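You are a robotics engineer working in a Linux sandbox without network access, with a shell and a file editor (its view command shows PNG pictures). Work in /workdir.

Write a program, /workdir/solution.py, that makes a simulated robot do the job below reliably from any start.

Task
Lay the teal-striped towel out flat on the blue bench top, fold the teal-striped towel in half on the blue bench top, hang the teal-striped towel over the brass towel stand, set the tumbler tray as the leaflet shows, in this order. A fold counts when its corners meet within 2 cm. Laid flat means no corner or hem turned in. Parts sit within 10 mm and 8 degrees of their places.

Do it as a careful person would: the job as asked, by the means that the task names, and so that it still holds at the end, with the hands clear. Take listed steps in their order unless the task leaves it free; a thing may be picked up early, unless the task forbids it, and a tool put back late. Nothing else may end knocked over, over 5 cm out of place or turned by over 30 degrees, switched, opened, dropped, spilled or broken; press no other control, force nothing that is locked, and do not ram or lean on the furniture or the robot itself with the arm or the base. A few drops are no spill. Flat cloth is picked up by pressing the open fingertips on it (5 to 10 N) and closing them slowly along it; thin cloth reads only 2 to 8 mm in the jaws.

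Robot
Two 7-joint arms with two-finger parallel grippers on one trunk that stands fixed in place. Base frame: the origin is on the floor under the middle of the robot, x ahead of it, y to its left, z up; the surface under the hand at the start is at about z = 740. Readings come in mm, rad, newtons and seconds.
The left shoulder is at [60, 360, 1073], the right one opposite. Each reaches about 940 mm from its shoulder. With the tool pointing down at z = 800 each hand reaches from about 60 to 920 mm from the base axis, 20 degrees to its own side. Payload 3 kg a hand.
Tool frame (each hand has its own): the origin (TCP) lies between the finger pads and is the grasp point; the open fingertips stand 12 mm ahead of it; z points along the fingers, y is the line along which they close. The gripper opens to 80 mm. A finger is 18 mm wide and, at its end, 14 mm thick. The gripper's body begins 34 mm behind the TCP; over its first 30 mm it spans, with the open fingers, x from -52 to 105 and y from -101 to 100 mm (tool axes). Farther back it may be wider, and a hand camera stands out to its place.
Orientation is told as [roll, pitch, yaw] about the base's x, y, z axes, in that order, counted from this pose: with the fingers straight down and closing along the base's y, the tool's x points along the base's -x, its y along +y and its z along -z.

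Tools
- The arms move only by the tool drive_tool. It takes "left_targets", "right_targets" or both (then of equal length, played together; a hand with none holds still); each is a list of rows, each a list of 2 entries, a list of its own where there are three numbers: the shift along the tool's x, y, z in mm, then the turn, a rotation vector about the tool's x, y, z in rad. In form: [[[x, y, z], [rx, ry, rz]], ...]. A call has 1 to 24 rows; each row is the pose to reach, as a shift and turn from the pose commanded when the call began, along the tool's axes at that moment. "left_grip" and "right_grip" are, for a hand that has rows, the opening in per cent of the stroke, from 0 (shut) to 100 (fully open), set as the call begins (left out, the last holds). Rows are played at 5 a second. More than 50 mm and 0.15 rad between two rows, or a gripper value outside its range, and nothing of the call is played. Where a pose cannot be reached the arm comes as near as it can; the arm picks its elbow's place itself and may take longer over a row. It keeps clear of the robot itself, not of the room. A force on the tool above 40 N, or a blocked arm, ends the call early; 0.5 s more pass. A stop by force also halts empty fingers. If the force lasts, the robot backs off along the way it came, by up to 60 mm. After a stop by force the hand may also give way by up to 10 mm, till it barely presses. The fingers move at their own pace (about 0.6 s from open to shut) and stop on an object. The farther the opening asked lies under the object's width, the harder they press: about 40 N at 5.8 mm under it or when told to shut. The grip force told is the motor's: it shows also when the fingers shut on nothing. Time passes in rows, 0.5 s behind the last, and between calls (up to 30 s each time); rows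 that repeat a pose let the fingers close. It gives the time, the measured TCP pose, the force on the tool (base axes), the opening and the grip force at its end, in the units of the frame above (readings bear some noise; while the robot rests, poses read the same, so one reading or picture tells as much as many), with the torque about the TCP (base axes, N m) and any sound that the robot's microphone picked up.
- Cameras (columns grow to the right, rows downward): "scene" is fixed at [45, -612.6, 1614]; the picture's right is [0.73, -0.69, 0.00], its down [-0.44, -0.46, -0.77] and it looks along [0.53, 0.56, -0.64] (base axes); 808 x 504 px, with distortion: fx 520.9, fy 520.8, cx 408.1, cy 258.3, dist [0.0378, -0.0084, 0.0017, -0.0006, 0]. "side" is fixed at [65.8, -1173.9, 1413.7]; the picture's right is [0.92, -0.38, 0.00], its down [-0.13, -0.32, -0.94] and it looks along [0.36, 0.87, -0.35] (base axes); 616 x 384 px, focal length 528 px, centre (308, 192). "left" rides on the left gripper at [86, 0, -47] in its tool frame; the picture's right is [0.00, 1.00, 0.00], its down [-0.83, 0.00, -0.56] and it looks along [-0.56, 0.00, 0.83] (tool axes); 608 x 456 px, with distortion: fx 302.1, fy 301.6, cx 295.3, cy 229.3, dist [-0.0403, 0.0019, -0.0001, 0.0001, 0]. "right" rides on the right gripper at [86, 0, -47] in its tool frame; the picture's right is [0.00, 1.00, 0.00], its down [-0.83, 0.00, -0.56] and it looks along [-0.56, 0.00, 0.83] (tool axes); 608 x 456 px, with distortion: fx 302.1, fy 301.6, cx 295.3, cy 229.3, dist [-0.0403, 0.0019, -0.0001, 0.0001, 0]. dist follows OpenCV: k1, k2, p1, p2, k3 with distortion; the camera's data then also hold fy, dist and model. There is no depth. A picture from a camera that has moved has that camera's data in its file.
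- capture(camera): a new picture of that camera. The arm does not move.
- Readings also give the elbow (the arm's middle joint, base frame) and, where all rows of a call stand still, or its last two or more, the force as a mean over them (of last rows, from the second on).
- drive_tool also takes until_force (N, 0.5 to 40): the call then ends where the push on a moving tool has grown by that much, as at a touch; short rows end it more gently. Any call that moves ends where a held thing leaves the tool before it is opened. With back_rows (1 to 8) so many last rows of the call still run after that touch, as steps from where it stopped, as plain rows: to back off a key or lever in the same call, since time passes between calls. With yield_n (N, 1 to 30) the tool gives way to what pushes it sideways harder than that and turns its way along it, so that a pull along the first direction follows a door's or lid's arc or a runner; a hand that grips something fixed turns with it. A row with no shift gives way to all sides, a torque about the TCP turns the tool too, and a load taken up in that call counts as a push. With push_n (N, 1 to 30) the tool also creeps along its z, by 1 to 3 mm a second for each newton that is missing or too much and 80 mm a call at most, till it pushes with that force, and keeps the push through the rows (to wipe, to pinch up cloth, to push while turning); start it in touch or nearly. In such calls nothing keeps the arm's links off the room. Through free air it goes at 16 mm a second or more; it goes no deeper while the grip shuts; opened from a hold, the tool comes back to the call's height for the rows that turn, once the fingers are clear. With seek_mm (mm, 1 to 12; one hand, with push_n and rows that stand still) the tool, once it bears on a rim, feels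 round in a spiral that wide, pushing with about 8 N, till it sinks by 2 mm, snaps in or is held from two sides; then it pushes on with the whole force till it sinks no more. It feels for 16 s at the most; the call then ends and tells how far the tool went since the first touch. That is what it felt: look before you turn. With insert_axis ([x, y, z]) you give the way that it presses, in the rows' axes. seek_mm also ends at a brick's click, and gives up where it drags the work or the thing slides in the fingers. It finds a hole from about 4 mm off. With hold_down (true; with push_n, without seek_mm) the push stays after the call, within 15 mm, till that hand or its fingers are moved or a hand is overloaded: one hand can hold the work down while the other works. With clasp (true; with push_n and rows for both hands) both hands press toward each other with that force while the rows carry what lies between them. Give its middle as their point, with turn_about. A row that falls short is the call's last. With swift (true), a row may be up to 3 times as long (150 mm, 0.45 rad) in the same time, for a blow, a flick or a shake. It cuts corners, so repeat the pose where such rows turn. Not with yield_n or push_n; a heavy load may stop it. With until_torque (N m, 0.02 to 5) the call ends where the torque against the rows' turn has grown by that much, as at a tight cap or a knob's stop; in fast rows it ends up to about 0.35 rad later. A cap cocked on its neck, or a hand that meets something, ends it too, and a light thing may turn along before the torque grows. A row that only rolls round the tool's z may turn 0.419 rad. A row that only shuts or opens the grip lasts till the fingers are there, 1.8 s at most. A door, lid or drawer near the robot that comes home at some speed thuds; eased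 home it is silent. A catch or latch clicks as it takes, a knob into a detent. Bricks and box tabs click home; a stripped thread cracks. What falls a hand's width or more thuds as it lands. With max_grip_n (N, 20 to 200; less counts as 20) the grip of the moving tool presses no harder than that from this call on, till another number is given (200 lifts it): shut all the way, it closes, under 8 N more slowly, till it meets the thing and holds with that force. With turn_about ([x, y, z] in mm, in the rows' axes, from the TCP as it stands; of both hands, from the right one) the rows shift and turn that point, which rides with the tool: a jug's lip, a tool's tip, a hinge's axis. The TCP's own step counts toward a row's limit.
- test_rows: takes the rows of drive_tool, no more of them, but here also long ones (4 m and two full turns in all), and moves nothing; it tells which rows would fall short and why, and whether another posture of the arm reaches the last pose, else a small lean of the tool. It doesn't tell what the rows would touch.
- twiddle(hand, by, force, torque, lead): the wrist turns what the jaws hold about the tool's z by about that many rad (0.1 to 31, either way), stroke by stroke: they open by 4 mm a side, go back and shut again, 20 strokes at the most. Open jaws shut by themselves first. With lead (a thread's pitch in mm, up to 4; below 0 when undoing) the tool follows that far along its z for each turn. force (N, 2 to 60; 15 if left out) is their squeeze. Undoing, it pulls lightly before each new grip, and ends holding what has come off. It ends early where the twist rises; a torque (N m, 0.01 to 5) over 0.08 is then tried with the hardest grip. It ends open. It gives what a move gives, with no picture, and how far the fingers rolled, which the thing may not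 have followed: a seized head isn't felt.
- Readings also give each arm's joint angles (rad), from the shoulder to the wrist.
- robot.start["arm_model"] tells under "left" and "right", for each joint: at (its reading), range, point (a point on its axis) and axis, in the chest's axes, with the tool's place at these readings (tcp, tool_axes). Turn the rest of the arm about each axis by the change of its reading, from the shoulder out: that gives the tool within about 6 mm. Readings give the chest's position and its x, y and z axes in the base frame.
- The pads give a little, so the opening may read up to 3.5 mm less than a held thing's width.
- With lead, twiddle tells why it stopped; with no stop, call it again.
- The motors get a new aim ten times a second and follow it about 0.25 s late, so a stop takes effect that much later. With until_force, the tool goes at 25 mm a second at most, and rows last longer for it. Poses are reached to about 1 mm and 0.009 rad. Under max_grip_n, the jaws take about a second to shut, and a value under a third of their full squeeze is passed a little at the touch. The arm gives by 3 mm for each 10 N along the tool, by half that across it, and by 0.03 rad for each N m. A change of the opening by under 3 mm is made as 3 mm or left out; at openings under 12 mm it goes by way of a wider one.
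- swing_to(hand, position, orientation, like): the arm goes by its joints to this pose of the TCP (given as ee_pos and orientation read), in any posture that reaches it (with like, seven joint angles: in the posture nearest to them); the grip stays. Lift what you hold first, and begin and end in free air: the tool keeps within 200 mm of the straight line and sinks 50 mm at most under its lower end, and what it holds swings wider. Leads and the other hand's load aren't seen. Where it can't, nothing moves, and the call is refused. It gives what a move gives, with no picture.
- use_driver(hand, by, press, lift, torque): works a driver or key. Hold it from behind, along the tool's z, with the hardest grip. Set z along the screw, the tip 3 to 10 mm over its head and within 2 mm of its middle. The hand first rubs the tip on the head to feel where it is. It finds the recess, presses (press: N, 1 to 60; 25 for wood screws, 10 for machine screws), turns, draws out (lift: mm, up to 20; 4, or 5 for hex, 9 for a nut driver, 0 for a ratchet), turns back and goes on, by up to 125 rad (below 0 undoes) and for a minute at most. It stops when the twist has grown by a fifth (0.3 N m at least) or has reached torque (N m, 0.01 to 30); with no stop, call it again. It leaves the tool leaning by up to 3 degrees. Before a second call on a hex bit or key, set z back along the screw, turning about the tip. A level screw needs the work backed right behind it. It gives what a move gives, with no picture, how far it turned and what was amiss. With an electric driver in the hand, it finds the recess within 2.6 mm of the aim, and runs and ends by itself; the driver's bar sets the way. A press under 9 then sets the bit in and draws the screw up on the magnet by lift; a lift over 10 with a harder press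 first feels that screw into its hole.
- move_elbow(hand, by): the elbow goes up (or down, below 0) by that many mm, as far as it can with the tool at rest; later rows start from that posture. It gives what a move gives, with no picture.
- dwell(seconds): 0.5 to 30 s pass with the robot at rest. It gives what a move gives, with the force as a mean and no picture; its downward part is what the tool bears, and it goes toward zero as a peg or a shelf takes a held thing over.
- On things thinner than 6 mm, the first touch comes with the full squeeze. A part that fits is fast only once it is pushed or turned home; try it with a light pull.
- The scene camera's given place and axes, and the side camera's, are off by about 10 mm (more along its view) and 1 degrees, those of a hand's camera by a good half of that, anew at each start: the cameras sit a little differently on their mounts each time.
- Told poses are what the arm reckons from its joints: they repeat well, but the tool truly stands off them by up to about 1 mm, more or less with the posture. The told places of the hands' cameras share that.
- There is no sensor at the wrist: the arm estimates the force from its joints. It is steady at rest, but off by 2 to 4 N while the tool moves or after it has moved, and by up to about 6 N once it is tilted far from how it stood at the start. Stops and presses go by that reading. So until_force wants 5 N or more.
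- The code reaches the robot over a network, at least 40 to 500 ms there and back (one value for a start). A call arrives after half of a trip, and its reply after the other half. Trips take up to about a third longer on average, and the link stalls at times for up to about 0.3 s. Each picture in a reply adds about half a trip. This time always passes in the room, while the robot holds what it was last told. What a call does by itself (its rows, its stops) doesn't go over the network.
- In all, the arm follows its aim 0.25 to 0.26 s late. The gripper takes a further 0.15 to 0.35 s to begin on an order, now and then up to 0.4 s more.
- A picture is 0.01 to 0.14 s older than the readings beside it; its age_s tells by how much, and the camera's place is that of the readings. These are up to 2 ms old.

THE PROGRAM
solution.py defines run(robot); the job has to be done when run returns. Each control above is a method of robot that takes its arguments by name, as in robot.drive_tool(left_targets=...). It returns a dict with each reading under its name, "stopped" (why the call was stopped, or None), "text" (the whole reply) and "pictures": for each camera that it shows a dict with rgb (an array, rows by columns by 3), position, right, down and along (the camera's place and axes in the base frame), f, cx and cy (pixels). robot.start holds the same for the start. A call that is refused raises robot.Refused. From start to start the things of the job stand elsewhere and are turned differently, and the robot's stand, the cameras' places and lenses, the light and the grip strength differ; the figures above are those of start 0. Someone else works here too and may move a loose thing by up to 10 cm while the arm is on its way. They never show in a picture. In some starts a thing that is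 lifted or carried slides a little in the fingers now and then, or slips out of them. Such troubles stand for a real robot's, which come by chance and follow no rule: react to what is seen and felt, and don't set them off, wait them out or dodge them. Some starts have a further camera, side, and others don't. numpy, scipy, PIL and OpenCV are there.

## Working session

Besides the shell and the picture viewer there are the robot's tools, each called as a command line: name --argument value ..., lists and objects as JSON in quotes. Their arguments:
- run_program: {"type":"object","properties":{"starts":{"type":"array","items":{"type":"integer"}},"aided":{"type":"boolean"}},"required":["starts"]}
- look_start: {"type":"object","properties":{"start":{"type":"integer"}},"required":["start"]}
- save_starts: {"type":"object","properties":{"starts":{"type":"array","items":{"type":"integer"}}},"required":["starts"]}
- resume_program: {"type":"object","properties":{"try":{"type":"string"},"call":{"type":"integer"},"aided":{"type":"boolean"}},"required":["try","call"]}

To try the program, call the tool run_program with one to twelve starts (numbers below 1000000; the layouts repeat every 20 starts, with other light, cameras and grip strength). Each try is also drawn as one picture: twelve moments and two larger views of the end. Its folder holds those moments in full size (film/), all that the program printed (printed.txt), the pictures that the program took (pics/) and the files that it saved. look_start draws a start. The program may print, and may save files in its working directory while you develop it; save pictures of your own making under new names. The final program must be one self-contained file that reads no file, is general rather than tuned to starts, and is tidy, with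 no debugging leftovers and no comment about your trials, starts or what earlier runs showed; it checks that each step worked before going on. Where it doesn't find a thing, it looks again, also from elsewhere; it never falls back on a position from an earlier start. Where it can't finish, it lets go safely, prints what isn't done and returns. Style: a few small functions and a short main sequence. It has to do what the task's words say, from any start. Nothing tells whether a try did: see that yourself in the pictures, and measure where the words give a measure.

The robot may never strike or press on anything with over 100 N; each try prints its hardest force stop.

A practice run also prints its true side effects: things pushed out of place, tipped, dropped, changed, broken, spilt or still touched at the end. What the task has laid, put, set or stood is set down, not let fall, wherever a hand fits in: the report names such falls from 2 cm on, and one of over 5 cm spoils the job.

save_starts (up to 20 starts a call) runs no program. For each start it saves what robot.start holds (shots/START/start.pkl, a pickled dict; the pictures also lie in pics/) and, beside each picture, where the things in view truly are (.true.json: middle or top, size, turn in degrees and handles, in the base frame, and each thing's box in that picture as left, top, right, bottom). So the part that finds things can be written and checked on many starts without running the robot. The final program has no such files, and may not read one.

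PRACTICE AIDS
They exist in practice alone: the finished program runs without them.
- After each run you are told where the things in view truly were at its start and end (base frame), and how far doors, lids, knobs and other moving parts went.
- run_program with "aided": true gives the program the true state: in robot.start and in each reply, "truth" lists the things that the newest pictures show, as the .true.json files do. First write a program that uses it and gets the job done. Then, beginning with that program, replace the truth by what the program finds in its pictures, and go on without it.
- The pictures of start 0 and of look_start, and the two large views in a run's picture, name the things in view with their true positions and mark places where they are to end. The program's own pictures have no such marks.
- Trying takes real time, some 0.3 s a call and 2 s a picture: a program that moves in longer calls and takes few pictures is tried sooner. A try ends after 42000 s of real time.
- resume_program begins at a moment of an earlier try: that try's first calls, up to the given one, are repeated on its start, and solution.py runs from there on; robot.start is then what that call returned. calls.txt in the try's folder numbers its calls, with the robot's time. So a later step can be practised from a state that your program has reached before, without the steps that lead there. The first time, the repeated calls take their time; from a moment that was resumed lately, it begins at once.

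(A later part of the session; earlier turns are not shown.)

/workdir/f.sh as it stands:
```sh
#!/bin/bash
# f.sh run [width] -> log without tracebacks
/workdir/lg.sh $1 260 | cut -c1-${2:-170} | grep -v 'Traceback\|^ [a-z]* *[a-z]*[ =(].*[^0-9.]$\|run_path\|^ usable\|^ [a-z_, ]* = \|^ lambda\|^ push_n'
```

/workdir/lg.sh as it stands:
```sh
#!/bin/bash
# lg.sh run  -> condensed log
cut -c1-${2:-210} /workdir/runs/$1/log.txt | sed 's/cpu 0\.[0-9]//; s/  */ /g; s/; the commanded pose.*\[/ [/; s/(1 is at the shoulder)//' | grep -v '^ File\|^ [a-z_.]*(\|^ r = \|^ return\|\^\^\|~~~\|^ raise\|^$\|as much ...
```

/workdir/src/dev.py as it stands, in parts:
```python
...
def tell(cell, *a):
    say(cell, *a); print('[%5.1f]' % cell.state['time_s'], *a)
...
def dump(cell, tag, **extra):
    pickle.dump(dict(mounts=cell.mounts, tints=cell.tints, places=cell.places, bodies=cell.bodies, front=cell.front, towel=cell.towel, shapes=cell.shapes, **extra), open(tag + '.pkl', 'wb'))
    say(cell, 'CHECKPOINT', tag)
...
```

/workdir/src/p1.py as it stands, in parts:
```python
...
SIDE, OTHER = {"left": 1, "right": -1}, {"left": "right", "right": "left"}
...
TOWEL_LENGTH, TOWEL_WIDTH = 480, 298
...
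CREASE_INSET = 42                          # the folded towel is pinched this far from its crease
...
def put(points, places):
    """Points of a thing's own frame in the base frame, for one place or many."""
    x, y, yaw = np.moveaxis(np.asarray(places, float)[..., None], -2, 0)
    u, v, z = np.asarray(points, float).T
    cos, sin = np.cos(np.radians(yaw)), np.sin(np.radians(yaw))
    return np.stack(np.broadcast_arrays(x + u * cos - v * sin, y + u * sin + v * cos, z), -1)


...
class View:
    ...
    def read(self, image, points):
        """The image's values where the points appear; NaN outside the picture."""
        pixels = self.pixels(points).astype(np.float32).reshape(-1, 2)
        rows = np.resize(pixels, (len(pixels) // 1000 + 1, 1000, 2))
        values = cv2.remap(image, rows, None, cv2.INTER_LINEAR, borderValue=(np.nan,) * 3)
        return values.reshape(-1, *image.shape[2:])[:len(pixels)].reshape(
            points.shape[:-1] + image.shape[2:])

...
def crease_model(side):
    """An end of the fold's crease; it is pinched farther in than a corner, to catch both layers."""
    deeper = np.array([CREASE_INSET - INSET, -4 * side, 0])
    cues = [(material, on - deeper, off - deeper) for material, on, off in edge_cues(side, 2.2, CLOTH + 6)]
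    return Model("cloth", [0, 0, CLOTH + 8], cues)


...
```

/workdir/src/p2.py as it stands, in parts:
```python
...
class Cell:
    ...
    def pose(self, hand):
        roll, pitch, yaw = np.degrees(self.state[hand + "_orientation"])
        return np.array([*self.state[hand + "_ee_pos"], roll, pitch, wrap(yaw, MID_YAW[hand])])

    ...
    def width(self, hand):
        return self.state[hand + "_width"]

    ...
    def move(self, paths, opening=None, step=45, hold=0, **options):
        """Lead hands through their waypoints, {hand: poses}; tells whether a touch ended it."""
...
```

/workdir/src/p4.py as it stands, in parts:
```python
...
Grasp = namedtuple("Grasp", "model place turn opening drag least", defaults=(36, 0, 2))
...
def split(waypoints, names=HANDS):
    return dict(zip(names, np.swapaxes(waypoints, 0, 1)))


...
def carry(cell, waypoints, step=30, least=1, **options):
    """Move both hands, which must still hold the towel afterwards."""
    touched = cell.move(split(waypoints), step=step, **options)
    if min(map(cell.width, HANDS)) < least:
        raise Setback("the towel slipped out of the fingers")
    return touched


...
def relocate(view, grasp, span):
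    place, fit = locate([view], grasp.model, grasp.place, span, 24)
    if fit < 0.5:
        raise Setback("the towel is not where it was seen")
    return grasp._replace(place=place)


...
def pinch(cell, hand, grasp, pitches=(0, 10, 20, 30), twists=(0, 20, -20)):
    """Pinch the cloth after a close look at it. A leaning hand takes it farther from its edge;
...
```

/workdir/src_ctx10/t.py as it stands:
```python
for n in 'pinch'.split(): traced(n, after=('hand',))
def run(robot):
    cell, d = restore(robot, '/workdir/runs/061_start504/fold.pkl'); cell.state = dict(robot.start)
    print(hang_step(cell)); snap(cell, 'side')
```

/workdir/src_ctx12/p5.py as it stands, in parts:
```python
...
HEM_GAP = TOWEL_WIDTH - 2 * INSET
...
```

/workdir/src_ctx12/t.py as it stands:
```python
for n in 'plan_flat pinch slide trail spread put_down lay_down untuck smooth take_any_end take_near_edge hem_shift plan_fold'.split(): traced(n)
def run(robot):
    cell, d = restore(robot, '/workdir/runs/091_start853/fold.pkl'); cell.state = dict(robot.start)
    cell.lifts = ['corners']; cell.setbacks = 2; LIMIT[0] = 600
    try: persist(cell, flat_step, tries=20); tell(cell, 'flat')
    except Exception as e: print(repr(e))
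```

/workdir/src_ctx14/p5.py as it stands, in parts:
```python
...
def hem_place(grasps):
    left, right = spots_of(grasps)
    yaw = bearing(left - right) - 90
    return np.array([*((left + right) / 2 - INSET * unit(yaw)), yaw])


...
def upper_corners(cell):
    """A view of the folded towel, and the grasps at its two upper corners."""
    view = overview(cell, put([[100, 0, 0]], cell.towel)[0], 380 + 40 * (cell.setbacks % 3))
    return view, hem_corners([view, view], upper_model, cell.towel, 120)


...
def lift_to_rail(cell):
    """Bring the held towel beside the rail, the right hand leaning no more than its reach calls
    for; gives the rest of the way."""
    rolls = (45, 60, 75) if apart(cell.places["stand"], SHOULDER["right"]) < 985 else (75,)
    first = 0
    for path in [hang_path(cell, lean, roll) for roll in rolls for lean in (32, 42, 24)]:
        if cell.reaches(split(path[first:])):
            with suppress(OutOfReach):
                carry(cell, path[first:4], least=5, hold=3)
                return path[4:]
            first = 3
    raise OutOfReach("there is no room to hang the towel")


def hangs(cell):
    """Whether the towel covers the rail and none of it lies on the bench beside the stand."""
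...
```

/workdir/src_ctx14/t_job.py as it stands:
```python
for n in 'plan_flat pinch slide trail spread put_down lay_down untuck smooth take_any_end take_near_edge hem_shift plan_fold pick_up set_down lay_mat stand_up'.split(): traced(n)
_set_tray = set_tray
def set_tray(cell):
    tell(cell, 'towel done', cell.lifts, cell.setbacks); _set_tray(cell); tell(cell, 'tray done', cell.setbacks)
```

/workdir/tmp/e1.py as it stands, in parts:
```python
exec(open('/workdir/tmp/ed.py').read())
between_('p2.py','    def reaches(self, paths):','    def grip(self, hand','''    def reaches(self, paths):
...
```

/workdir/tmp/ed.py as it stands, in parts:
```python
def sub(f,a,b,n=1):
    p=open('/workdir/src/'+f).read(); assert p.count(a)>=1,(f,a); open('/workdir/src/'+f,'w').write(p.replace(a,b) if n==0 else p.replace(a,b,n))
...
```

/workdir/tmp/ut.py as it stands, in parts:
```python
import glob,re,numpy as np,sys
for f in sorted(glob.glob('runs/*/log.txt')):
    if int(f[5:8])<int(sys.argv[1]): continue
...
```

View /workdir/tmp/s.png

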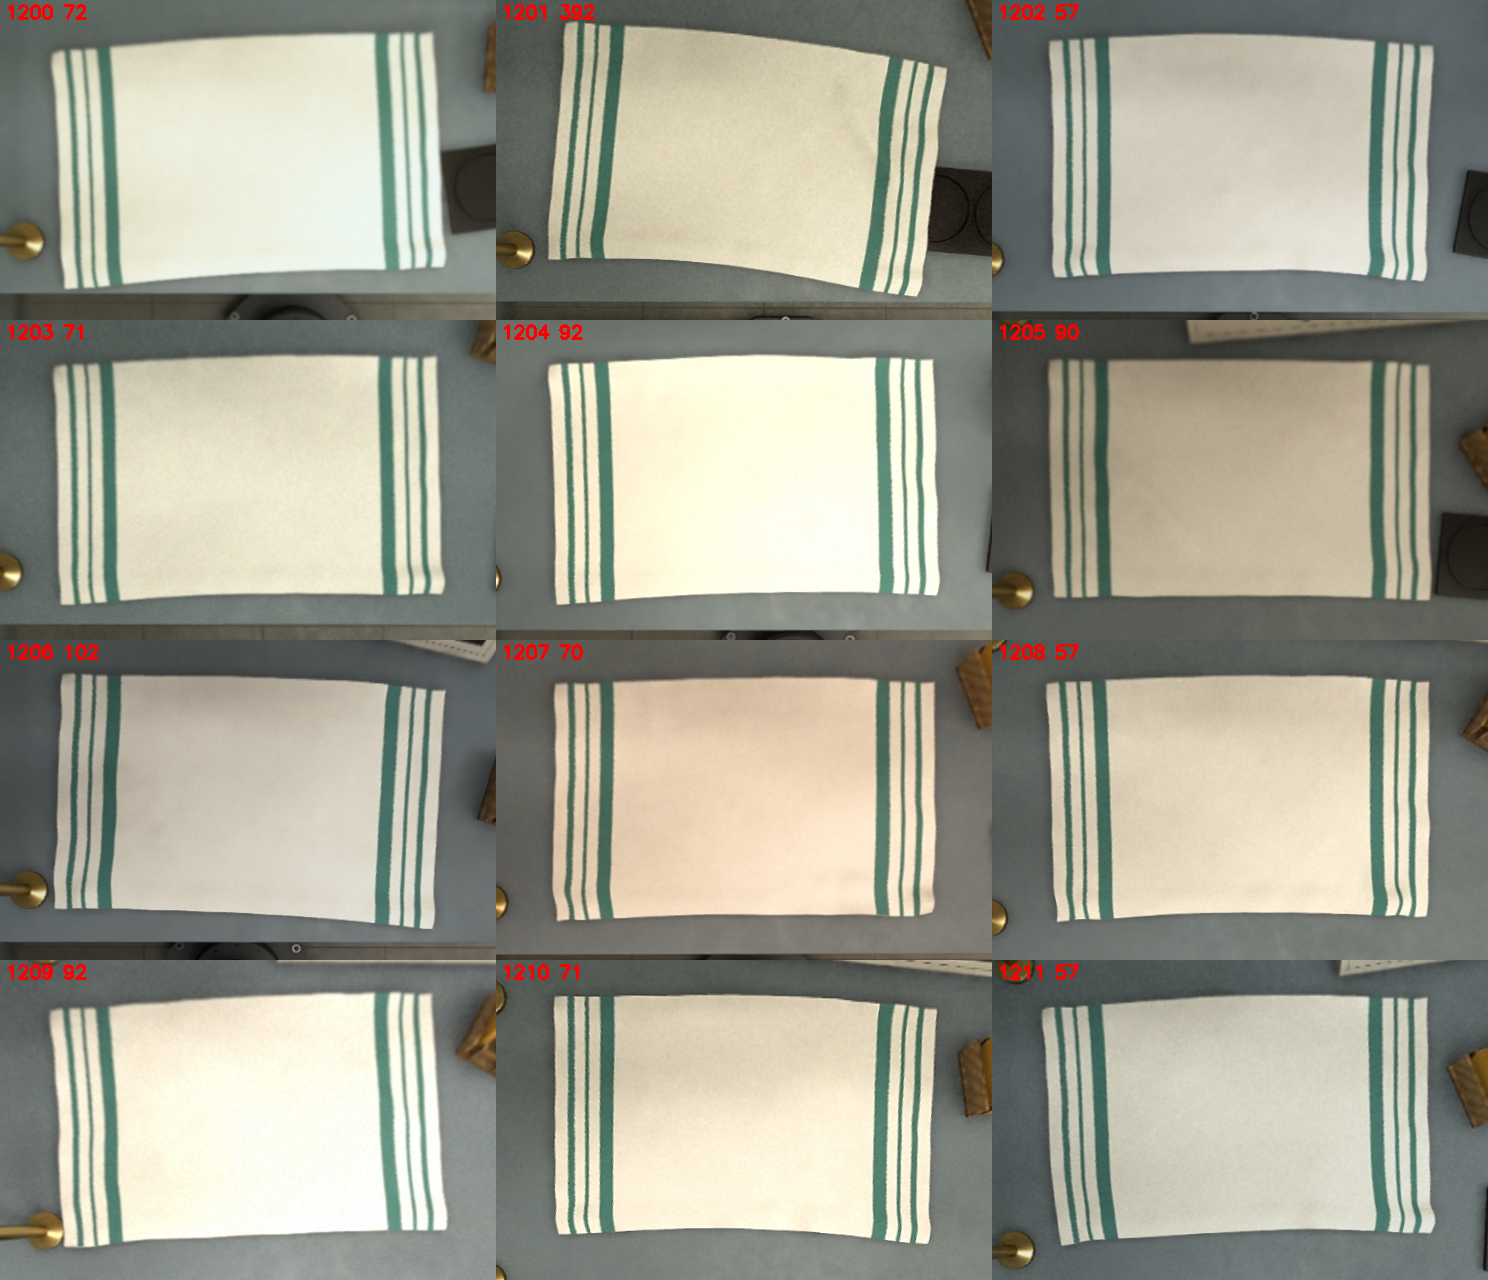

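View /workdir/tmp/s2.png

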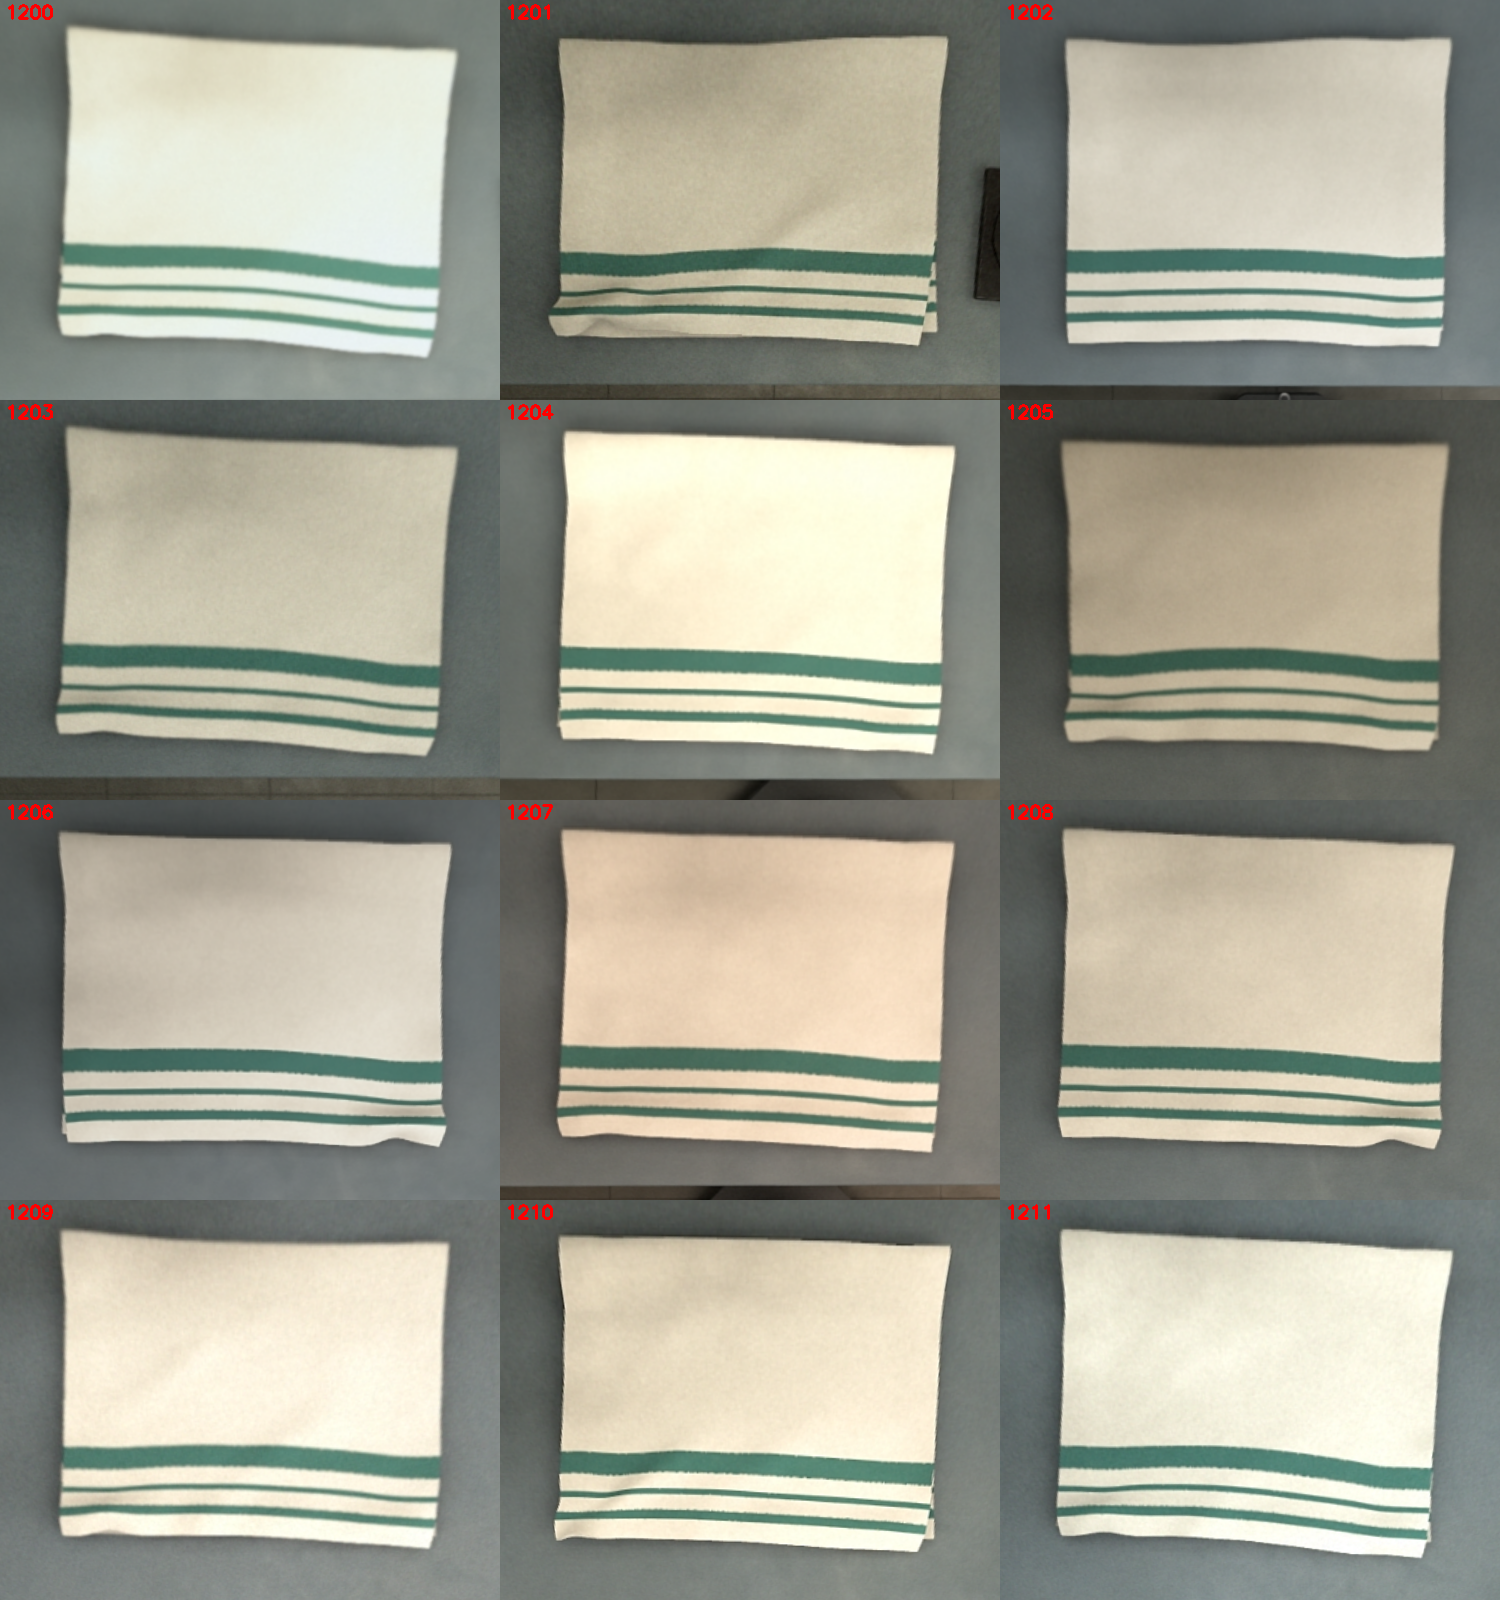

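```bash
cd /workdir && cat src/t.py; grep -l TRUTH runs/*/log.txt | tr '\n' ' ' | sed 's/runs\///g; s/\/log.txt//g' | cut -c1-1500; echo; ls runs/107_start1210/pics | grep png | tr '\n' ' ' | cut -c1-700; grep capture runs/107_start1210/calls.txt | awk '{printf "%s:%s ",$1,$2}' | cut -c1-400
cat > solution.py <<'E'
def run(robot):
    r = robot.capture(camera="left")
    for t in r["truth"]:
        if "own_corners" in t: print(t["own_corners"], t["lies_open"])
E
```

```text
import os, re
N = int(re.findall(r'start(\d+)', os.getcwd())[-1])
CASE = {714: ('088', 'left', [454, 175, -95]), 603: ('068', 'left', [551, 218, -102]), 712: ('088', 'right', [514, -7, 91]), 1008: ('096', 'right', [325, -81, 65])}[N]
VAR = [(12, 36, 0, 0), (7, 36, 8, 0), (7, 50, 8, 0), (12, 50, 14, 0)]   # force, opening, across, along
def run(robot):
    np.set_printoptions(precision=1)
    cell, d = restore(robot, '/workdir/runs/%s_start%d/survey.pkl' % (CASE[0], N)); cell.state = dict(robot.start)
    hand = CASE[1]; side = SIDE[hand]; grasp = Grasp(tip_model(side), np.array(CASE[2], float), 0)
    for force, opening, across, along in VAR:
        cell.move({hand: approach(hand, grasp.place)[:1]}, opening, hold=2)
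        grasp = relocate(cell.look(hand), grasp, 30)
        place = put([[along, side * across, grasp.place[2]]], grasp.place)[0]
        way = approach(hand, place)
        cell.move({hand: way[1:2]}); cell.move({hand: way[2:3]}, step=3, until_force=10); f0 = cell.state[hand + '_contact_force'][2]
        press(cell, hand, [(0, 0)], opening, force, hold=2); z1, f1 = cell.pose(hand)[2], cell.state[hand + '_contact_force'][2]; snap(cell, hand)
        press(cell, hand, [(0, 0)], 0, force, step=6, hold=3, max_grip_n=200); snap(cell, hand)
        tell(cell, (force, opening, across, along), grasp.place, 'f0', f0, 'z1 f1', z1, f1, 'end', cell.pose(hand)[2], cell.state[hand + '_contact_force'][2], 'WIDTH', cell.width(hand))
        if cell.width(hand) > 2.5: return
        cell.move({hand: [backed_off(cell.pose(hand), 40)]}, opening)
021_start102 021_start110 022_start111 023_start102 023_start114 023_start117 024_start104 024_start107 028_start3 029_start3 030_start3 031_start3 032_start3 033_start3 035_start3 036_start3 042_start3 089_start703 090_start703 

000_left.png 000_right.png 000_scene.png 000_side.png 001_left.png 002_right.png 004_left.png 005_right.png 008_left.png 009_right.png 011_left.png 012_right.png 018_left.png 023_left.png 033_right.png 036_right.png 056_left.png 071_left.png 076_left.png 091_left.png 094_left.png 104_right.png 116_left.png 117_right.png 127_left.png 132_left.png 135_left.png 143_right.png 165_left.png 171_right.png 174_right.png 190_right.png 193_right.png 197_right.png 200_right.png 216_right.png 219_right.png 223_right.png 226_right.png 240_right.png 243_right.png 246_right.png 249_right.png 252_right.png 256_right.png 270_right.png 273_right.png 276_right.png 279_right.png 282_right.png 286_right.png 291_
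1:0.1 2:0.3 4:3.0 5:3.2 7:5.9 8:6.1 10:10.0 11:10.2 16:19.1 20:23.2 28:36.9 31:38.8 46:77.4 58:92.7 63:96.8 75:113.2 78:115.9 86:129.9 96:153.1 97:153.4 105:166.4 110:169.2 113:173.2 120:185.6 138:231.2 143:235.8 146:238.7 161:262.6 164:264.4 167:267.4 170:268.9 185:292.2 188:294.0 191:297.2 194:299.2 207:320.0 210:322.0 213:325.6 216:327.5 219:330.1 222:332.1 235:352.8 238:354.8 241:357.6 244:360
```

resume_program --try "107_start1201" --call 388 --aided true

```text
start 1201: the program ran to its end; ended at 717 s after 1 calls; force stops 0; side effects: none; picture: runs/110_start1201/film.png
truly, at the start (base frame, mm): 
truly, at the end (base frame, mm):
```

```bash
cd /workdir && cp solution_final_107.py solution.py; grep -v "locate\|posture" runs/089_start703/log.txt | cut -c1-200 | head -40; echo; grep -v "locate\|posture" runs/090_start703/log.txt | cut -c1-200 | head -30; sed -n '374,400p' runs/107_start1201/calls.txt | tr '\n' ';'; cat make.sh
```

```text
[198.0] folded scene [497. 268. 749. 487. -21. 744. 497. -29. 747. 502. 268. 745.] [-5.  0.  4.] [-10.   8.  -3.]
[211.4] pinched scene [497. 269. 748. 489. -23. 744. 499. -30. 746. 502. 268. 743.] [-5.  1.  5.] [-10.   7.  -2.]
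[224.4] pinched scene [497. 269. 748. 492. -24. 746. 500. -30. 746. 502. 268. 743.] [-5.  1.  5.] [-8.  6.  0.]
[228.0] wp0 scene [618. 269. 765. 622. -27. 768. 629. -28. 760. 624. 264. 765.] [-6.  5.  0.] [-7.  1.  8.]
[228.0] TRUTH [[628.0, 269.0, 764.0], [632.0, -27.0, 768.0], [640.0, -28.0, 760.0], [634.0, 264.0, 765.0]] 0.1 957.0
[228.0] TRUTH [[619.0, 268.0, 765.0], [625.0, -27.0, 768.0], [633.0, -28.0, 760.0], [626.0, 264.0, 765.0]] 0.1 958.0
[231.9] wp1 scene [717. 302. 919. 588.  34. 927. 593.  32. 914. 720. 295. 919.] [-3.  7.  0.] [-5.  2. 13.]
[235.2] wp2 scene [ 790.  305.  992.  539.  148. 1009.  544.  144.  990.  792.  300.  990.] [-2.  5.  2.] [-5.  4. 19.]
[239.2] wp3 scene [ 843.  294. 1023.  547.  285. 1040.  550.  280. 1014.  842.  288. 1022.] [1. 6. 1.] [-3.  5. 26.]
[242.7] wp4 scene [ 841.  462. 1023.  545.  447. 1041.  548.  442. 1015.  840.  457. 1022.] [1. 5. 1.] [-3.  5. 26.]
[242.7] TRUTH [[842.0, 450.0, 1022.0], [546.0, 451.0, 1041.0], [549.0, 447.0, 1014.0], [842.0, 444.0, 1020.0]] 0.11 1211.0
[242.7] TRUTH [[842.0, 455.0, 1022.0], [546.0, 452.0, 1040.0], [549.0, 448.0, 1014.0], [842.0, 450.0, 1021.0]] 0.12 1211.0
[247.1] wp5 scene [844. 450. 861. 548. 441. 877. 550. 436. 851. 842. 445. 858.] [2. 5. 3.] [-2.  5. 26.]
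[247.1] TRUTH [[844.0, 449.0, 861.0], [548.0, 441.0, 877.0], [550.0, 436.0, 851.0], [842.0, 444.0, 858.0]] 0.12 1049.0
[247.1] TRUTH [[844.0, 449.0, 861.0], [548.0, 441.0, 877.0], [550.0, 437.0, 851.0], [843.0, 444.0, 858.0]] 0.12 1049.0
[250.2] wp6 scene [842. 427. 855. 546. 425. 874. 550. 416. 848. 843. 422. 851.] [-1.  5.  4.] [-4.  9. 26.]
[252.6] wp7 scene [841. 433. 859. 545. 426. 877. 548. 419. 853. 840. 429. 852.] [1. 4. 7.] [-3.  7. 24.]
[254.9] wp8 scene [842. 432. 873. 546. 430. 887. 548. 423. 861. 840. 429. 863.] [ 2.  3. 10.] [-2.  7. 26.]
[254.9] TRUTH [[842.0, 433.0, 873.0], [546.0, 430.0, 887.0], [548.0, 423.0, 861.0], [840.0, 431.0, 863.0]] 0.24 970.0
[254.9] TRUTH [[842.0, 433.0, 873.0], [546.0, 430.0, 887.0], [548.0, 423.0, 861.0], [840.0, 431.0, 863.0]] 0.24 970.0
[258.1] open scene [839. 448. 867. 547. 440. 876. 548. 439. 853. 838. 446. 859.] [1. 2. 8.] [-1.  1. 23.]
[260.2] off scene [839. 436. 865. 547. 430. 876. 548. 425. 852. 837. 433. 857.] [2. 3. 8.] [-1.  5. 24.]
[274.2] hangs 1.00
[274.2] end scene [839. 436. 865. 547. 430. 876. 548. 425. 852. 837. 433. 857.] [2. 3. 8.] [-1.  5. 24.]

[198.0] folded scene [497. 268. 749. 487. -21. 744. 497. -29. 747. 502. 268. 745.] [-5.  0.  4.] [-10.   8.  -3.]
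[211.7] pinched scene [498. 269. 749. 488. -22. 745. 498. -29. 746. 503. 269. 744.] [-5.  0.  5.] [-10.   7.  -1.]
[225.3] pinched scene [498. 269. 749. 489. -23. 745. 499. -30. 746. 503. 269. 744.] [-5.  0.  5.] [-10.   7.  -1.]
[228.7] wp0 scene [623. 272. 765. 625. -25. 766. 632. -28. 761. 629. 267. 764.] [-6.  5.  1.] [-7.  3.  5.]
[228.7] TRUTH [[622.0, 271.0, 764.0], [626.0, -25.0, 765.0], [632.0, -27.0, 760.0], [629.0, 267.0, 764.0]] 0.1 950.0
[228.7] TRUTH [[623.0, 272.0, 765.0], [624.0, -25.0, 766.0], [632.0, -28.0, 760.0], [629.0, 267.0, 764.0]] 0.11 950.0
[232.6] wp1 scene [738. 292. 920. 599.  30. 925. 605.  27. 914. 741. 288. 917.] [-3.  4.  3.] [-6.  3. 11.]
[235.9] wp2 scene [ 809.  277.  994.  544.  144. 1006.  553.  135.  987.  814.  274.  989.] [-5.  3.  5.] [-9.  9. 19.]
[239.9] wp3 scene [ 842.  257. 1024.  547.  282. 1036.  551.  268. 1013.  846.  252. 1020.] [-4.  5.  4.] [-4. 14. 23.]
[243.4] wp4 scene [ 843.  420. 1024.  548.  446. 1037.  552.  435. 1013.  847.  416. 1020.] [-4.  4.  4.] [-4. 11. 24.]
[243.4] TRUTH [[844.0, 432.0, 1023.0], [548.0, 446.0, 1037.0], [552.0, 434.0, 1014.0], [847.0, 428.0, 1019.0]] 0.12 1209.0
[243.4] TRUTH [[843.0, 419.0, 1025.0], [548.0, 443.0, 1037.0], [551.0, 424.0, 1015.0], [846.0, 414.0, 1021.0]] 0.12 1209.0
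[247.8] wp5 scene [847. 425. 862. 551. 444. 873. 555. 439. 850. 844. 402. 861.] [ 3. 23.  1.] [-4.  5. 23.]
[247.8] TRUTH [[847.0, 425.0, 862.0], [552.0, 449.0, 873.0], [556.0, 446.0, 850.0], [844.0, 402.0, 861.0]] 0.12 1047.0
[247.8] TRUTH [[847.0, 424.0, 862.0], [551.0, 445.0, 873.0], [555.0, 441.0, 850.0], [844.0, 402.0, 861.0]] 0.12 1047.0
[250.9] wp6 scene [847. 421. 857. 551. 419. 866. 555. 414. 845. 845. 397. 855.] [ 2. 24.  2.] [-4.  5. 21.]
[253.8] wp7 scene [846. 426. 861. 551. 422. 869. 553. 417. 849. 843. 402. 856.] [ 3. 24.  5.] [-2.  5. 20.]
374 697.4 s capture;375 698.0 s capture;376 700.8 s drive_tool;377 702.7 s drive_tool;378 704.0 s drive_tool;379 704.4 s test_rows;380 708.1 s drive_tool;381 708.5 s test_rows;382 712.3 s drive_tool;383 712.7 s capture;384 713.2 s test_rows;385 714.5 s drive_tool;386 714.9 s test_rows;387 716.2 s drive_tool;388 716.5 s capture;389 717.2 s test_rows;390 720.8 s drive_tool;391 721.2 s capture;392 722.6 s drive_tool;393 726.8 s drive_tool;394 728.0 s drive_tool;395 731.5 s drive_tool;396 731.9 s test_rows;397 735.9 s drive_tool;398 736.2 s capture;399 738.5 s drive_tool;400 742.3 s drive_tool;#!/bin/bash
# make.sh [dev tail files...]; without arguments: the final program
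cd /workdir
if [ $# = 0 ]; then cat src/p[1-9].py | grep -v '^ *\(DEBUG\|FAILED\|CHECKPOINT\)(' > solution.py; else cat src/p[1-9].py "$@" > solution.py; fi
python3 -m pyflakes solution.py 2>/dev/null; python3 -c "import ast;ast.parse(open('solution.py').read())"; wc -l solution.py
```

```bash
cd /workdir && grep -H "fold error" runs/10[59]*/log.txt runs/096*/log.txt | sed 's/runs\///; s/\/log.txt//' | cut -c1-100; cat tmp/f1.py | head -30
```

```text
105_start1100:[231.5] fold error [-7. -2. -9. -4.] [324.  98.  -1.]
105_start1101:[169.3] fold error [-6.  0. -6. -8.] [391. 114.  -1.]
105_start1103:[208.0] fold error [-6.  6. -7. -0.] [499. 125.  -1.]
105_start1103:[699.3] fold error [ 2.  0.  7. -4.] [485. 142.  -2.]
105_start1105:[206.8] fold error [ -5.   1. -10.  -1.] [282. -30.  -0.]
105_start1108:[196.2] fold error [ -7.   0. -10.  -1.] [279.  52.  -2.]
105_start1109:[514.9] fold error [-2.  8. -7.  0.] [325. 188.  -0.]
105_start1111:[164.6] fold error [ -3.   4. -11.  -0.] [319. 169.  -1.]
105_start1112:[155.6] fold error [-6.  4. -7. -5.] [349. 147.  -1.]
105_start1114:[159.4] fold error [-5.  5. -9. -1.] [401. 119.  -0.]
105_start1116:[231.6] fold error [ -8.  -0. -11.  -5.] [292.  74.   1.]
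105_start1117:[170.6] fold error [ -8.   4. -12.  -1.] [352. 173.   0.]
105_start1119:[170.2] fold error [-7.  2. -6. 37.] [282.  22.  -1.]
105_start1119:[692.1] fold error [ -2.   1. -11.   0.] [276.  24.  -1.]
109_start1212:[209.3] fold error [ 3.  2. -9. -5.] [345. 124.   1.]
109_start1213:[189.3] fold error [-4.  0. -4. -4.] [401. 118.  -0.]
109_start1214:[152.6] fold error [-5. -0. -8. -2.] [391. 115.  -0.]
109_start1215:[214.7] fold error [-5.  3. -7. -7.] [349.  71.  -1.]
109_start1216:[160.8] fold error [ -4.   5. -12.   0.] [298.  80.   1.]
109_start1217:[145.0] fold error [ -1.   0. -10.  -5.] [344. 169.   1.]
109_start1218:[189.6] fold error [-3.  5. -8. -7.] [291.  84.  -1.]
109_start1219:[482.0] fold error [-2.  3. -7. -2.] [281.  21.  -1.]
109_start1223:[170.8] fold error [-3.  2. -8. -4.] [501. 121.  -1.]
109_start1225:[189.7] fold error [ -3.   5. -10.  -3.] [283. -24.  -2.]
109_start1229:[169.6] fold error [-5.  1. -7. -3.] [328. 191.  -4.]
109_start1231:[180.0] fold error [-3. -5. -8. -4.] [326. 166.  -1.]
096_start1000:[188.5] fold error [ -5.   3. -10.  -2.] [321. 103.  -0.]
096_start1001:[218.2] fold error [ -8.  -0. -17.  -4.] [400. 119.  -1.]
096_start1001:[275.1] fold error [-11.   6. -17.  -3.] [397. 112.   0.]
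096_start1001:[736.9] fold error [-10.   2.  -6.  13.] [400. 115.  -2.]
096_start1002:[153.0] fold error [ -6.   3. -10.  -1.] [352.  72.   0.]
096_start1003:[197.7] fold error [ -3.   2. -10.  -2.] [490. 119.  -1.]
096_start1004:[139.2] fold error [-9.  5. -8.  0.] [347. 175.  -2.]
096_start1005:[181.3] fold error [ -9.   1. -17.  -3.] [280. -28.  -0.]
096_start1005:[238.9] fold error [ -6.   7. -13.  -3.] [286. -27.   0.]
096_start1006:[182.0] fold error [-3. -0. -8. -2.] [285. -30.   2.]
096_start1007:[225.1] fold error [-6.  8. -6.  3.] [302.  80.  -5.]
096_start1008:[797.5] fold error [-5.  2. -9.  1.] [286.  52.   1.]
096_start1009:[1285.6] fold error [ -5.   6. -12.  -2.] [328. 197.  -2.]
096_start1010:[164.7] fold error [-5. -1. -7. -2.] [281. -31.  -1.]
096_start1011:[439.1] fold error [-10.   5. -18.  -2.] [329. 174.   0.]
096_start1011:[500.8] fold error [ -9.   9. -16.  -1.] [330. 169.   1.]
096_start1011:[906.3] fold error [ -2.   1. -14.  -3.] [321. 163.   2.]
exec(open('/workdir/tmp/rv.py').read())
cases=[]
for f in sorted(glob.glob('/workdir/runs/105*/log.txt')):
    run=f.split('/')[-2]; L=open(f).read().split('\n')
    for i,l in enumerate(L):
        m=re.match(r'\[ *([\d.]+)\] fold error \[(.*?)\] \[(.*?)\]',l)
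        if m: cases.append((run,float(m[1]),np.array(m[2].split(),float),np.array(m[3].split(),float)))
ims=[]
for run,t,err,hem in cases:
    v=view(run,at(run,t-.05),0)
    g=hem_corners([v,v],hem,120)
    im,to=ortho(v,hem[:2]+[30,0],70,180,0.8,CLOTH+3)
    for k,(gr,side) in enumerate(zip(g,(-1,1))):
        P=put(patch(side,[0,60],[0,40]),gr.place); cv2.polylines(im,[np.array([to(P[i]) for i in (1,0,2)])],False,(0,0,255),1)
        low=gr.place[:2]-err[2*k:2*k+2]; P=put(patch(side,[0,60],[0,40]),[*low,hem[2]]); cv2.polylines(im,[np.array([to(P[i]) for i in (1,0,2)])],False,(255,0,0),1)
        s=score([v],gr.model.cues,gr.place); cv2.putText(im,'%.2f'%s,to(gr.place),0,.4,(0,0,255))
    cv2.putText(im,run[-4:]+' %d'%t,(5,12),0,.4,(0,0,255)); ims.append(im)
tile(ims,4)
```

```bash
cd /workdir && python3 - <<'E'
exec(open('/workdir/tmp/ed.py').read())
sub('p5.py','rolls = (45, 60, 75) if','rolls = (32, 45, 60, 75) if')
E
cat > src/t_hang.py <<'E'
import os, re
N = int(re.findall(r'start(\d+)', os.getcwd())[-1])
def offsets(cell, tag):
    for cam in ['left', 'scene', 'side', 'right']:
        if cam not in cell.cams: continue
        for t in cell.robot.capture(camera=cam).get('truth') or []:
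            if 'own_corners' in t:
                c = np.array(t['own_corners']); a, b = c[0] - c[3], c[1] - c[2]
                return tell(cell, tag, a, b, 'gaps %.0f %.0f' % (np.linalg.norm(a), np.linalg.norm(b)), 'open', t['lies_open'], 'top', t['top_z'], 'roll %.0f' % cell.pose('right')[3], cell.width('left'), cell.width('right'))
    tell(cell, tag, 'unseen')
class Done(BaseException): pass
def CHECKPOINT(cell, tag):
    dump(cell, tag)
    if tag != 'survey': offsets(cell, tag)
    if tag == 'hang': raise Done
def hang_step(cell):
    view, upper = upper_corners(cell)
    cell.towel = hem = hem_place(upper)
    for hand, side in list(SIDE.items())[::-1 if N % 2 else 1]:
        place = put([[TOWEL_LENGTH / 2 - CREASE_INSET, side * HEM_GAP / 2, hem[2] + 180]], hem)[0]
        pinch(cell, hand, relocate(view, Grasp(crease_model(side), place, 90 * side, 66, 26, 6.5), 40))
    offsets(cell, 'pinched')
    over, *drape, back = lift_to_rail(cell)
    offsets(cell, 'lifted')
    carry(cell, [over], step=20, least=5, hold=4)
    carry(cell, drape, step=20)
    cell.move(split(drape[-1:]), 40, hold=4)
    cell.pinching.clear()
    cell.move(split([back]), step=15)
    return hangs(cell)
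_run2 = run
def run(robot):
    with suppress(Done): _run2(robot)
E
./make.sh src/dev.py src/t_job.py src/t_hang.py
```

```text
1892 solution.py
```

run_program --starts '[1200,1201,1202,1203,1204,1205,1206,1207,1208,1209,1210,1211]' --aided true

```text
start 1200: the program ran to its end; ended at 234 s after 160 calls; force stops 0; side effects: none; picture: runs/111_start1200/film.png
truly, at the start (base frame, mm): 
truly, at the end (base frame, mm): 
[ 93.6] flat unseen
[170.3] fold unseen
[198.1] pinched unseen
[206.2] lifted unseen
[232.6] hang unseen

start 1201: the program ran to its end; ended at 309 s after 183 calls; force stops 0; side effects: none; picture: runs/111_start1201/film.png
truly, at the start (base frame, mm): 
truly, at the end (base frame, mm): 
[122.1] flat unseen
[225.0] fold unseen
[260.6] pinched unseen
[272.1] lifted unseen
[305.9] hang unseen

start 1202: the program ran to its end; ended at 211 s after 145 calls; force stops 0; side effects: none; picture: runs/111_start1202/film.png
truly, at the start (base frame, mm): 
truly, at the end (base frame, mm): 
[ 93.1] flat unseen
[149.8] fold unseen
[176.7] pinched unseen
[184.6] lifted unseen
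[209.9] hang unseen

start 1203: the program ran to its end; ended at 414 s after 239 calls; force stops 0; side effects: none; picture: runs/111_start1203/film.png
truly, at the start (base frame, mm): teal-striped towel middle [614.0, 87.0, 760.0], its own corners [[484.0, 23.0, 743.0], [598.0, 62.0, 743.0], [721.0, 75.0, 762.0], [536.0, 245.0, 744.0]], 33% lying open; blue bench top top [815.0, 20.0, 740.0], turned -90.0 degrees; tumbler tray middle [548.0, -314.0, 744.0], turned 85.0 degrees; round mat middle [838.0, -199.0, 784.0], turned -18.0 degrees; tooth glass middle [678.0, -288.0, 783.0], turned -87.0 degrees; round mat middle [824.0, -241.0, 784.0], turned -18.0 degrees; tooth glass middle [719.0, -385.0, 783.0], turned -122.0 degrees
truly, at the end (base frame, mm): teal-striped towel middle [692.0, 410.0, 913.0], its own corners [[550.0, 436.0, 872.0], [837.0, 435.0, 876.0], [841.0, 410.0, 863.0], [558.0, 434.0, 852.0]], 13% lying open; blue bench top top [815.0, 20.0, 740.0], turned -90.0 degrees; tumbler tray middle [548.0, -314.0, 744.0], turned 85.0 degrees; round mat middle [838.0, -199.0, 784.0], turned -17.0 degrees; tooth glass middle [678.0, -288.0, 783.0], turned -87.0 degrees; round mat middle [824.0, -241.0, 784.0], turned -18.0 degrees; tooth glass middle [719.0, -385.0, 783.0], turned -122.0 degrees
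[ 64.3] SETBACK stopped in row 20 (left hand): the held thing left the tool; the commanded pose is now the measured one flat_step>lay_anew>spread>carry>move
[283.0] flat [   0. -473.    2.] [  -1. -466.   -4.] gaps 473 466 open 0.98 top 755.0 roll 0 0.0 79.9
[344.7] fold [-11.   6.  -1.] [-8.  0.  5.] gaps 13 9 open 0.51 top 759.0 roll -0 0.0 80.0
[374.0] pinched [-12.   6.  -1.] [-6.  2.  6.] gaps 13 9 open 0.43 top 770.0 roll 0 13.3 12.7
[383.0] lifted [-11.   2.  19.] [-7. 28.  4.] gaps 22 29 open 0.12 top 1207.0 roll 75 8.3 8.0
[413.7] hang [-8.  2. 20.] [-4. 25. 13.] gaps 22 28 open 0.13 top 971.0 roll 0 0.0 80.0

start 1204: the program ran to its end; ended at 217 s after 166 calls; force stops 0; side effects: none; picture: runs/111_start1204/film.png
truly, at the start (base frame, mm): 
truly, at the end (base frame, mm): 
[ 84.4] flat unseen
[155.2] fold unseen
[183.3] pinched unseen
[191.9] lifted unseen
[216.1] hang unseen

start 1205: the program ran to its end; ended at 269 s after 158 calls; force stops 0; side effects: none; picture: runs/111_start1205/film.png
truly, at the start (base frame, mm): 
truly, at the end (base frame, mm): 
[107.1] flat unseen
[193.2] fold unseen
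[228.5] pinched unseen
[238.2] lifted unseen
[266.1] hang unseen

start 1206: the program ran to its end; ended at 290 s after 168 calls; force stops 0; side effects: none; picture: runs/111_start1206/film.png
truly, at the start (base frame, mm): 
truly, at the end (base frame, mm): 
[126.8] flat unseen
[215.3] fold unseen
[250.1] pinched unseen
[259.8] lifted unseen
[286.7] hang unseen

start 1207: the program ran to its end; ended at 247 s after 159 calls; force stops 0; side effects: none; picture: runs/111_start1207/film.png
truly, at the start (base frame, mm): 
truly, at the end (base frame, mm): 
[ 96.2] flat unseen
[172.0] fold unseen
[204.3] pinched unseen
[213.1] lifted unseen
[244.9] hang unseen

start 1208: the program ran to its end; ended at 234 s after 174 calls; force stops 0; side effects: none; picture: runs/111_start1208/film.png
truly, at the start (base frame, mm): 
truly, at the end (base frame, mm): 
[103.6] flat unseen
[177.3] fold unseen
[203.7] pinched unseen
[210.9] lifted unseen
[233.8] hang unseen

start 1209: the program ran to its end; ended at 250 s after 175 calls; force stops 0; side effects: none; picture: runs/111_start1209/film.png
truly, at the start (base frame, mm): 
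truly, at the end (base frame, mm): 
[ 93.1] flat unseen
[173.7] fold unseen
[209.0] pinched unseen
[217.9] lifted unseen
[248.2] hang unseen

start 1210: the program ran to its end; ended at 233 s after 169 calls; force stops 0; side effects: none; picture: runs/111_start1210/film.png
truly, at the start (base frame, mm): 
truly, at the end (base frame, mm): 
[ 92.7] flat unseen
[168.2] fold unseen
[200.0] pinched unseen
[208.7] lifted unseen
[231.7] hang unseen

start 1211: the program ran to its end; ended at 951 s after 631 calls; force stops 0; side effects: none; picture: runs/111_start1211/film.png
truly, at the start (base frame, mm): 
truly, at the end (base frame, mm): 
[ 77.3] flat unseen
[156.3] fold unseen
[186.9] pinched unseen
[186.9] SETBACK there is no room to hang the towel hang_step>lift_to_rail
[237.7] pinched unseen
[246.1] lifted unseen
[274.2] SETBACK the towel is not where it was seen hang_step>upper_corners>hem_corners>relocate
[277.5] SETBACK the towel is not where it was seen towel_steps>persist
[327.4] SETBACK the towel's end does not show flat_step>lay_anew>take_diagonal>take_lowest_corner
[810.8] flat unseen
[891.1] fold unseen
[918.7] pinched unseen
[927.0] lifted unseen
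[950.6] hang unseen
```

```bash
cd /workdir && cp solution_final_107.py solution.py; grep -H "carried\|hangs" runs/111*/log.txt | sed 's/runs\///; s/\/log.txt//' | cut -c1-120; grep -h "lean" runs/111*/log.txt | grep ODD | head; ./f.sh 111_start1211 260 | grep -v "locate" | awk '/CHECKPOINT fold/{p=1} p' | head -50
```

```text
111_start1200:[232.6] hangs 1.00
111_start1201:[305.9] hangs 1.00
111_start1202:[209.9] hangs 1.00
111_start1203:[413.7] hangs 1.00
111_start1204:[216.1] hangs 1.00
111_start1205:[266.1] hangs 1.00
111_start1206:[286.7] hangs 1.00
111_start1207:[244.9] hangs 1.00
111_start1208:[233.8] hangs 1.00
111_start1209:[248.2] hangs 1.00
111_start1210:[231.7] hangs 1.00
111_start1211:[269.8] hangs -0.00
111_start1211:[950.6] hangs 1.00
[156.3] CHECKPOINT fold
[156.3] fold unseen
 [165.4] posture driv right [516. 49. 858.] [-0. 10. 85.] off -221 [2.9, -1.3, -1.7, 1.8, -1.4, 1.6, -0.0]
 [166.6] posture driv right [513. 39. 795.] [ 0. 10. 91.] off -224 [2.9, -1.4, -1.8, 1.8, -1.5, 1.5, -0.1]
 [170.4] posture driv right [513. 32. 759.] [ 0. 10. 91.] off -225 [2.8, -1.4, -1.9, 1.8, -1.5, 1.4, -0.1]
[170.4] touch 5.2 [ 0. 10.]
 [171.4] posture driv right [513. 32. 759.] [ 0. 10. 91.] off -225 [2.8, -1.4, -1.9, 1.8, -1.5, 1.4, -0.1]
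 [173.7] posture driv right [488. 33. 759.] [ 0. 10. 91.] off -234 [2.8, -1.4, -1.9, 1.9, -1.5, 1.4, -0.1]
[173.7] pinch right L [ 402. 169. 1048. 0. 9. 0.] 0.0 R [488. 33. 759. 0. 10. 91.] 10.2 
[183.7] touch 7.7 [-0. 0.]
[186.9] pinch left L [ 501. 285. 759. 1. -0. -101.] 9.3 R [488. 33. 760. 0. 10. 91.] 9.9 
[186.9] pinched unseen
[186.9] SETBACK there is no room to hang the towel hang_step>lift_to_rail
 over, *drape, back = lift_to_rail(cell)
 [193.1] posture driv right [488. 33. 770.] [ 0. 10. 91.] off -236 [2.8, -1.4, -1.8, 1.9, -1.5, 1.4, -0.1]
 [194.7] posture driv right [466. 34. 770.] [ 0. 10. 91.] off -243 [2.8, -1.4, -1.8, 1.9, -1.5, 1.4, -0.0]
 [195.6] posture driv right [465. 33. 805.] [ 0. 10. 91.] off -245 [2.8, -1.4, -1.8, 2.0, -1.4, 1.5, -0.0]
[195.6] put_down L [ 477. 285. 801. 0. -0. -101.] 44.5 R [465. 33. 805. 0. 10. 91.] 43.8 
[195.6] lay_down L [ 477. 285. 801. 0. -0. -101.] 44.5 R [465. 33. 805. 0. 10. 91.] 43.8 
 [200.3] posture driv right [465. 33. 805.] [ 0. 10. 91.] off -245 [2.8, -1.4, -1.8, 2.0, -1.4, 1.5, -0.0]
 [202.0] posture driv right [466. 39. 885.] [ 0. 10. 91.] off -242 [2.8, -1.3, -1.7, 1.9, -1.3, 1.6, -0.0]
 [205.5] posture driv right [ 419. -450. 1120.] [ 1. -0. 32.] off -309 [1.3, -1.4, -0.9, 2.4, -1.0, 1.9, 0.1]
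[220.9] touch 8.8 [-0. -0.]
[224.1] pinch right L [ 428. 166. 1088. 0. 16. 0.] 0.0 R [453. 29. 761. -0. -0. 86.] 10.6 
[234.0] touch 9.4 [ 1. -0.]
[237.7] pinch left L [ 470. 286. 760. 1. 0. -106.] 16.0 R [454. 30. 764. -0. -0. 85.] 9.9 
[237.7] pinched unseen
[246.1] lifted unseen
[269.8] hangs -0.00
[277.5] lay_down L [ 430. 167. 1088. 0. 16. 0.] 0.0 R [ 420. -450. 1120. 0. 0. 32.] 80.0 
[277.5] SETBACK the towel is not where it was seen towel_steps>persist
[280.6] lay_down L [ 430. 167. 1088. 0. 16. 0.] 0.0 R [ 420. -450. 1120. 0. 0. 32.] 80.0 
[283.9] flat [0.48, 0.0, 0.36, 0.0] [0. 0. 0. 0.] [323. 500. 0. 0. 605. 468. 0. 0.]
[283.9] plan_flat diagonal [456. 150. 0.] L [ 276. 171. 1134. -0. 9. 0.] 0.0 R [ 420. -450. 1121. 0. 0. 32.] 80.0 cpu 1.1
[304.1] touch 3.4 [ 0. 30.]
[307.1] pinch left L [595. 397. 758. 1. 30. -71.] 4.8 R [ 420. -450. 1120. -0. 0. 32.] 80.0 
[307.1] take_any_end left L [595. 397. 758. 1. 30. -71.] 4.8 R [ 420. -450. 1120. -0. 0. 32.] 80.0 
[324.2] trail left L [380. 309. 841. 0. -0. -90.] 4.2 R [ 420. -450. 1120. 0. 0. 33.] 80.0 
[327.4] SETBACK the towel's end does not show flat_step>lay_anew>take_diagonal>take_lowest_corner
[336.0] put_down L [359. 310. 834. -0. 0. -90.] 44.2 R [369. -5. 952. -0. 10. 75.] 0.0 
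[336.0] lay_down L [359. 310. 834. -0. 0. -90.] 44.2 R [369. -5. 952. -0. 10. 75.] 0.0 
[346.8] flat [0.5, 0.48, 0.51, 0.41] [382. 474. 474. 387.] [312. 328. 441. 279. 408. 264. 439. 307.]
[346.8] plan_flat diagonal [456. 150. 0.] L [ 384. 150. 1137. 0. 16. -0.] 0.0 R [ 420. -449. 1120. 0. -0. 33.] 80.0 cpu 1.0
[370.6] touch 23.2 [-1. 0.]
[375.4] pinch left L [440. 278. 763. 0. 0. -95.] 2.2 R [ 420. -451. 1120. -0. 0. 32.] 80.0 
[375.4] take_any_end left L [440. 278. 763. 0. 0. -95.] 2.2 R [ 420. -451. 1120. -0. 0. 32.] 80.0 
 [386.8] posture driv left [ 380. 238. 1100.] [ 0. -20. -90.] off 151 [0.9, -0.9, -0.6, 2.7, -0.2, 1.1, -1.0]
[390.4] trail left L [380. 310. 840. 0. -0. -90.] 2.2 R [ 420. -449. 1120. 0. -0. 32.] 80.0 
[407.3] touch 6.4 [0. 0.]
[410.7] pinch right L [380. 309. 840. 0. 0. -90.] 2.2 R [358. 9. 758. 0. -1. 63.] 4.5 
```

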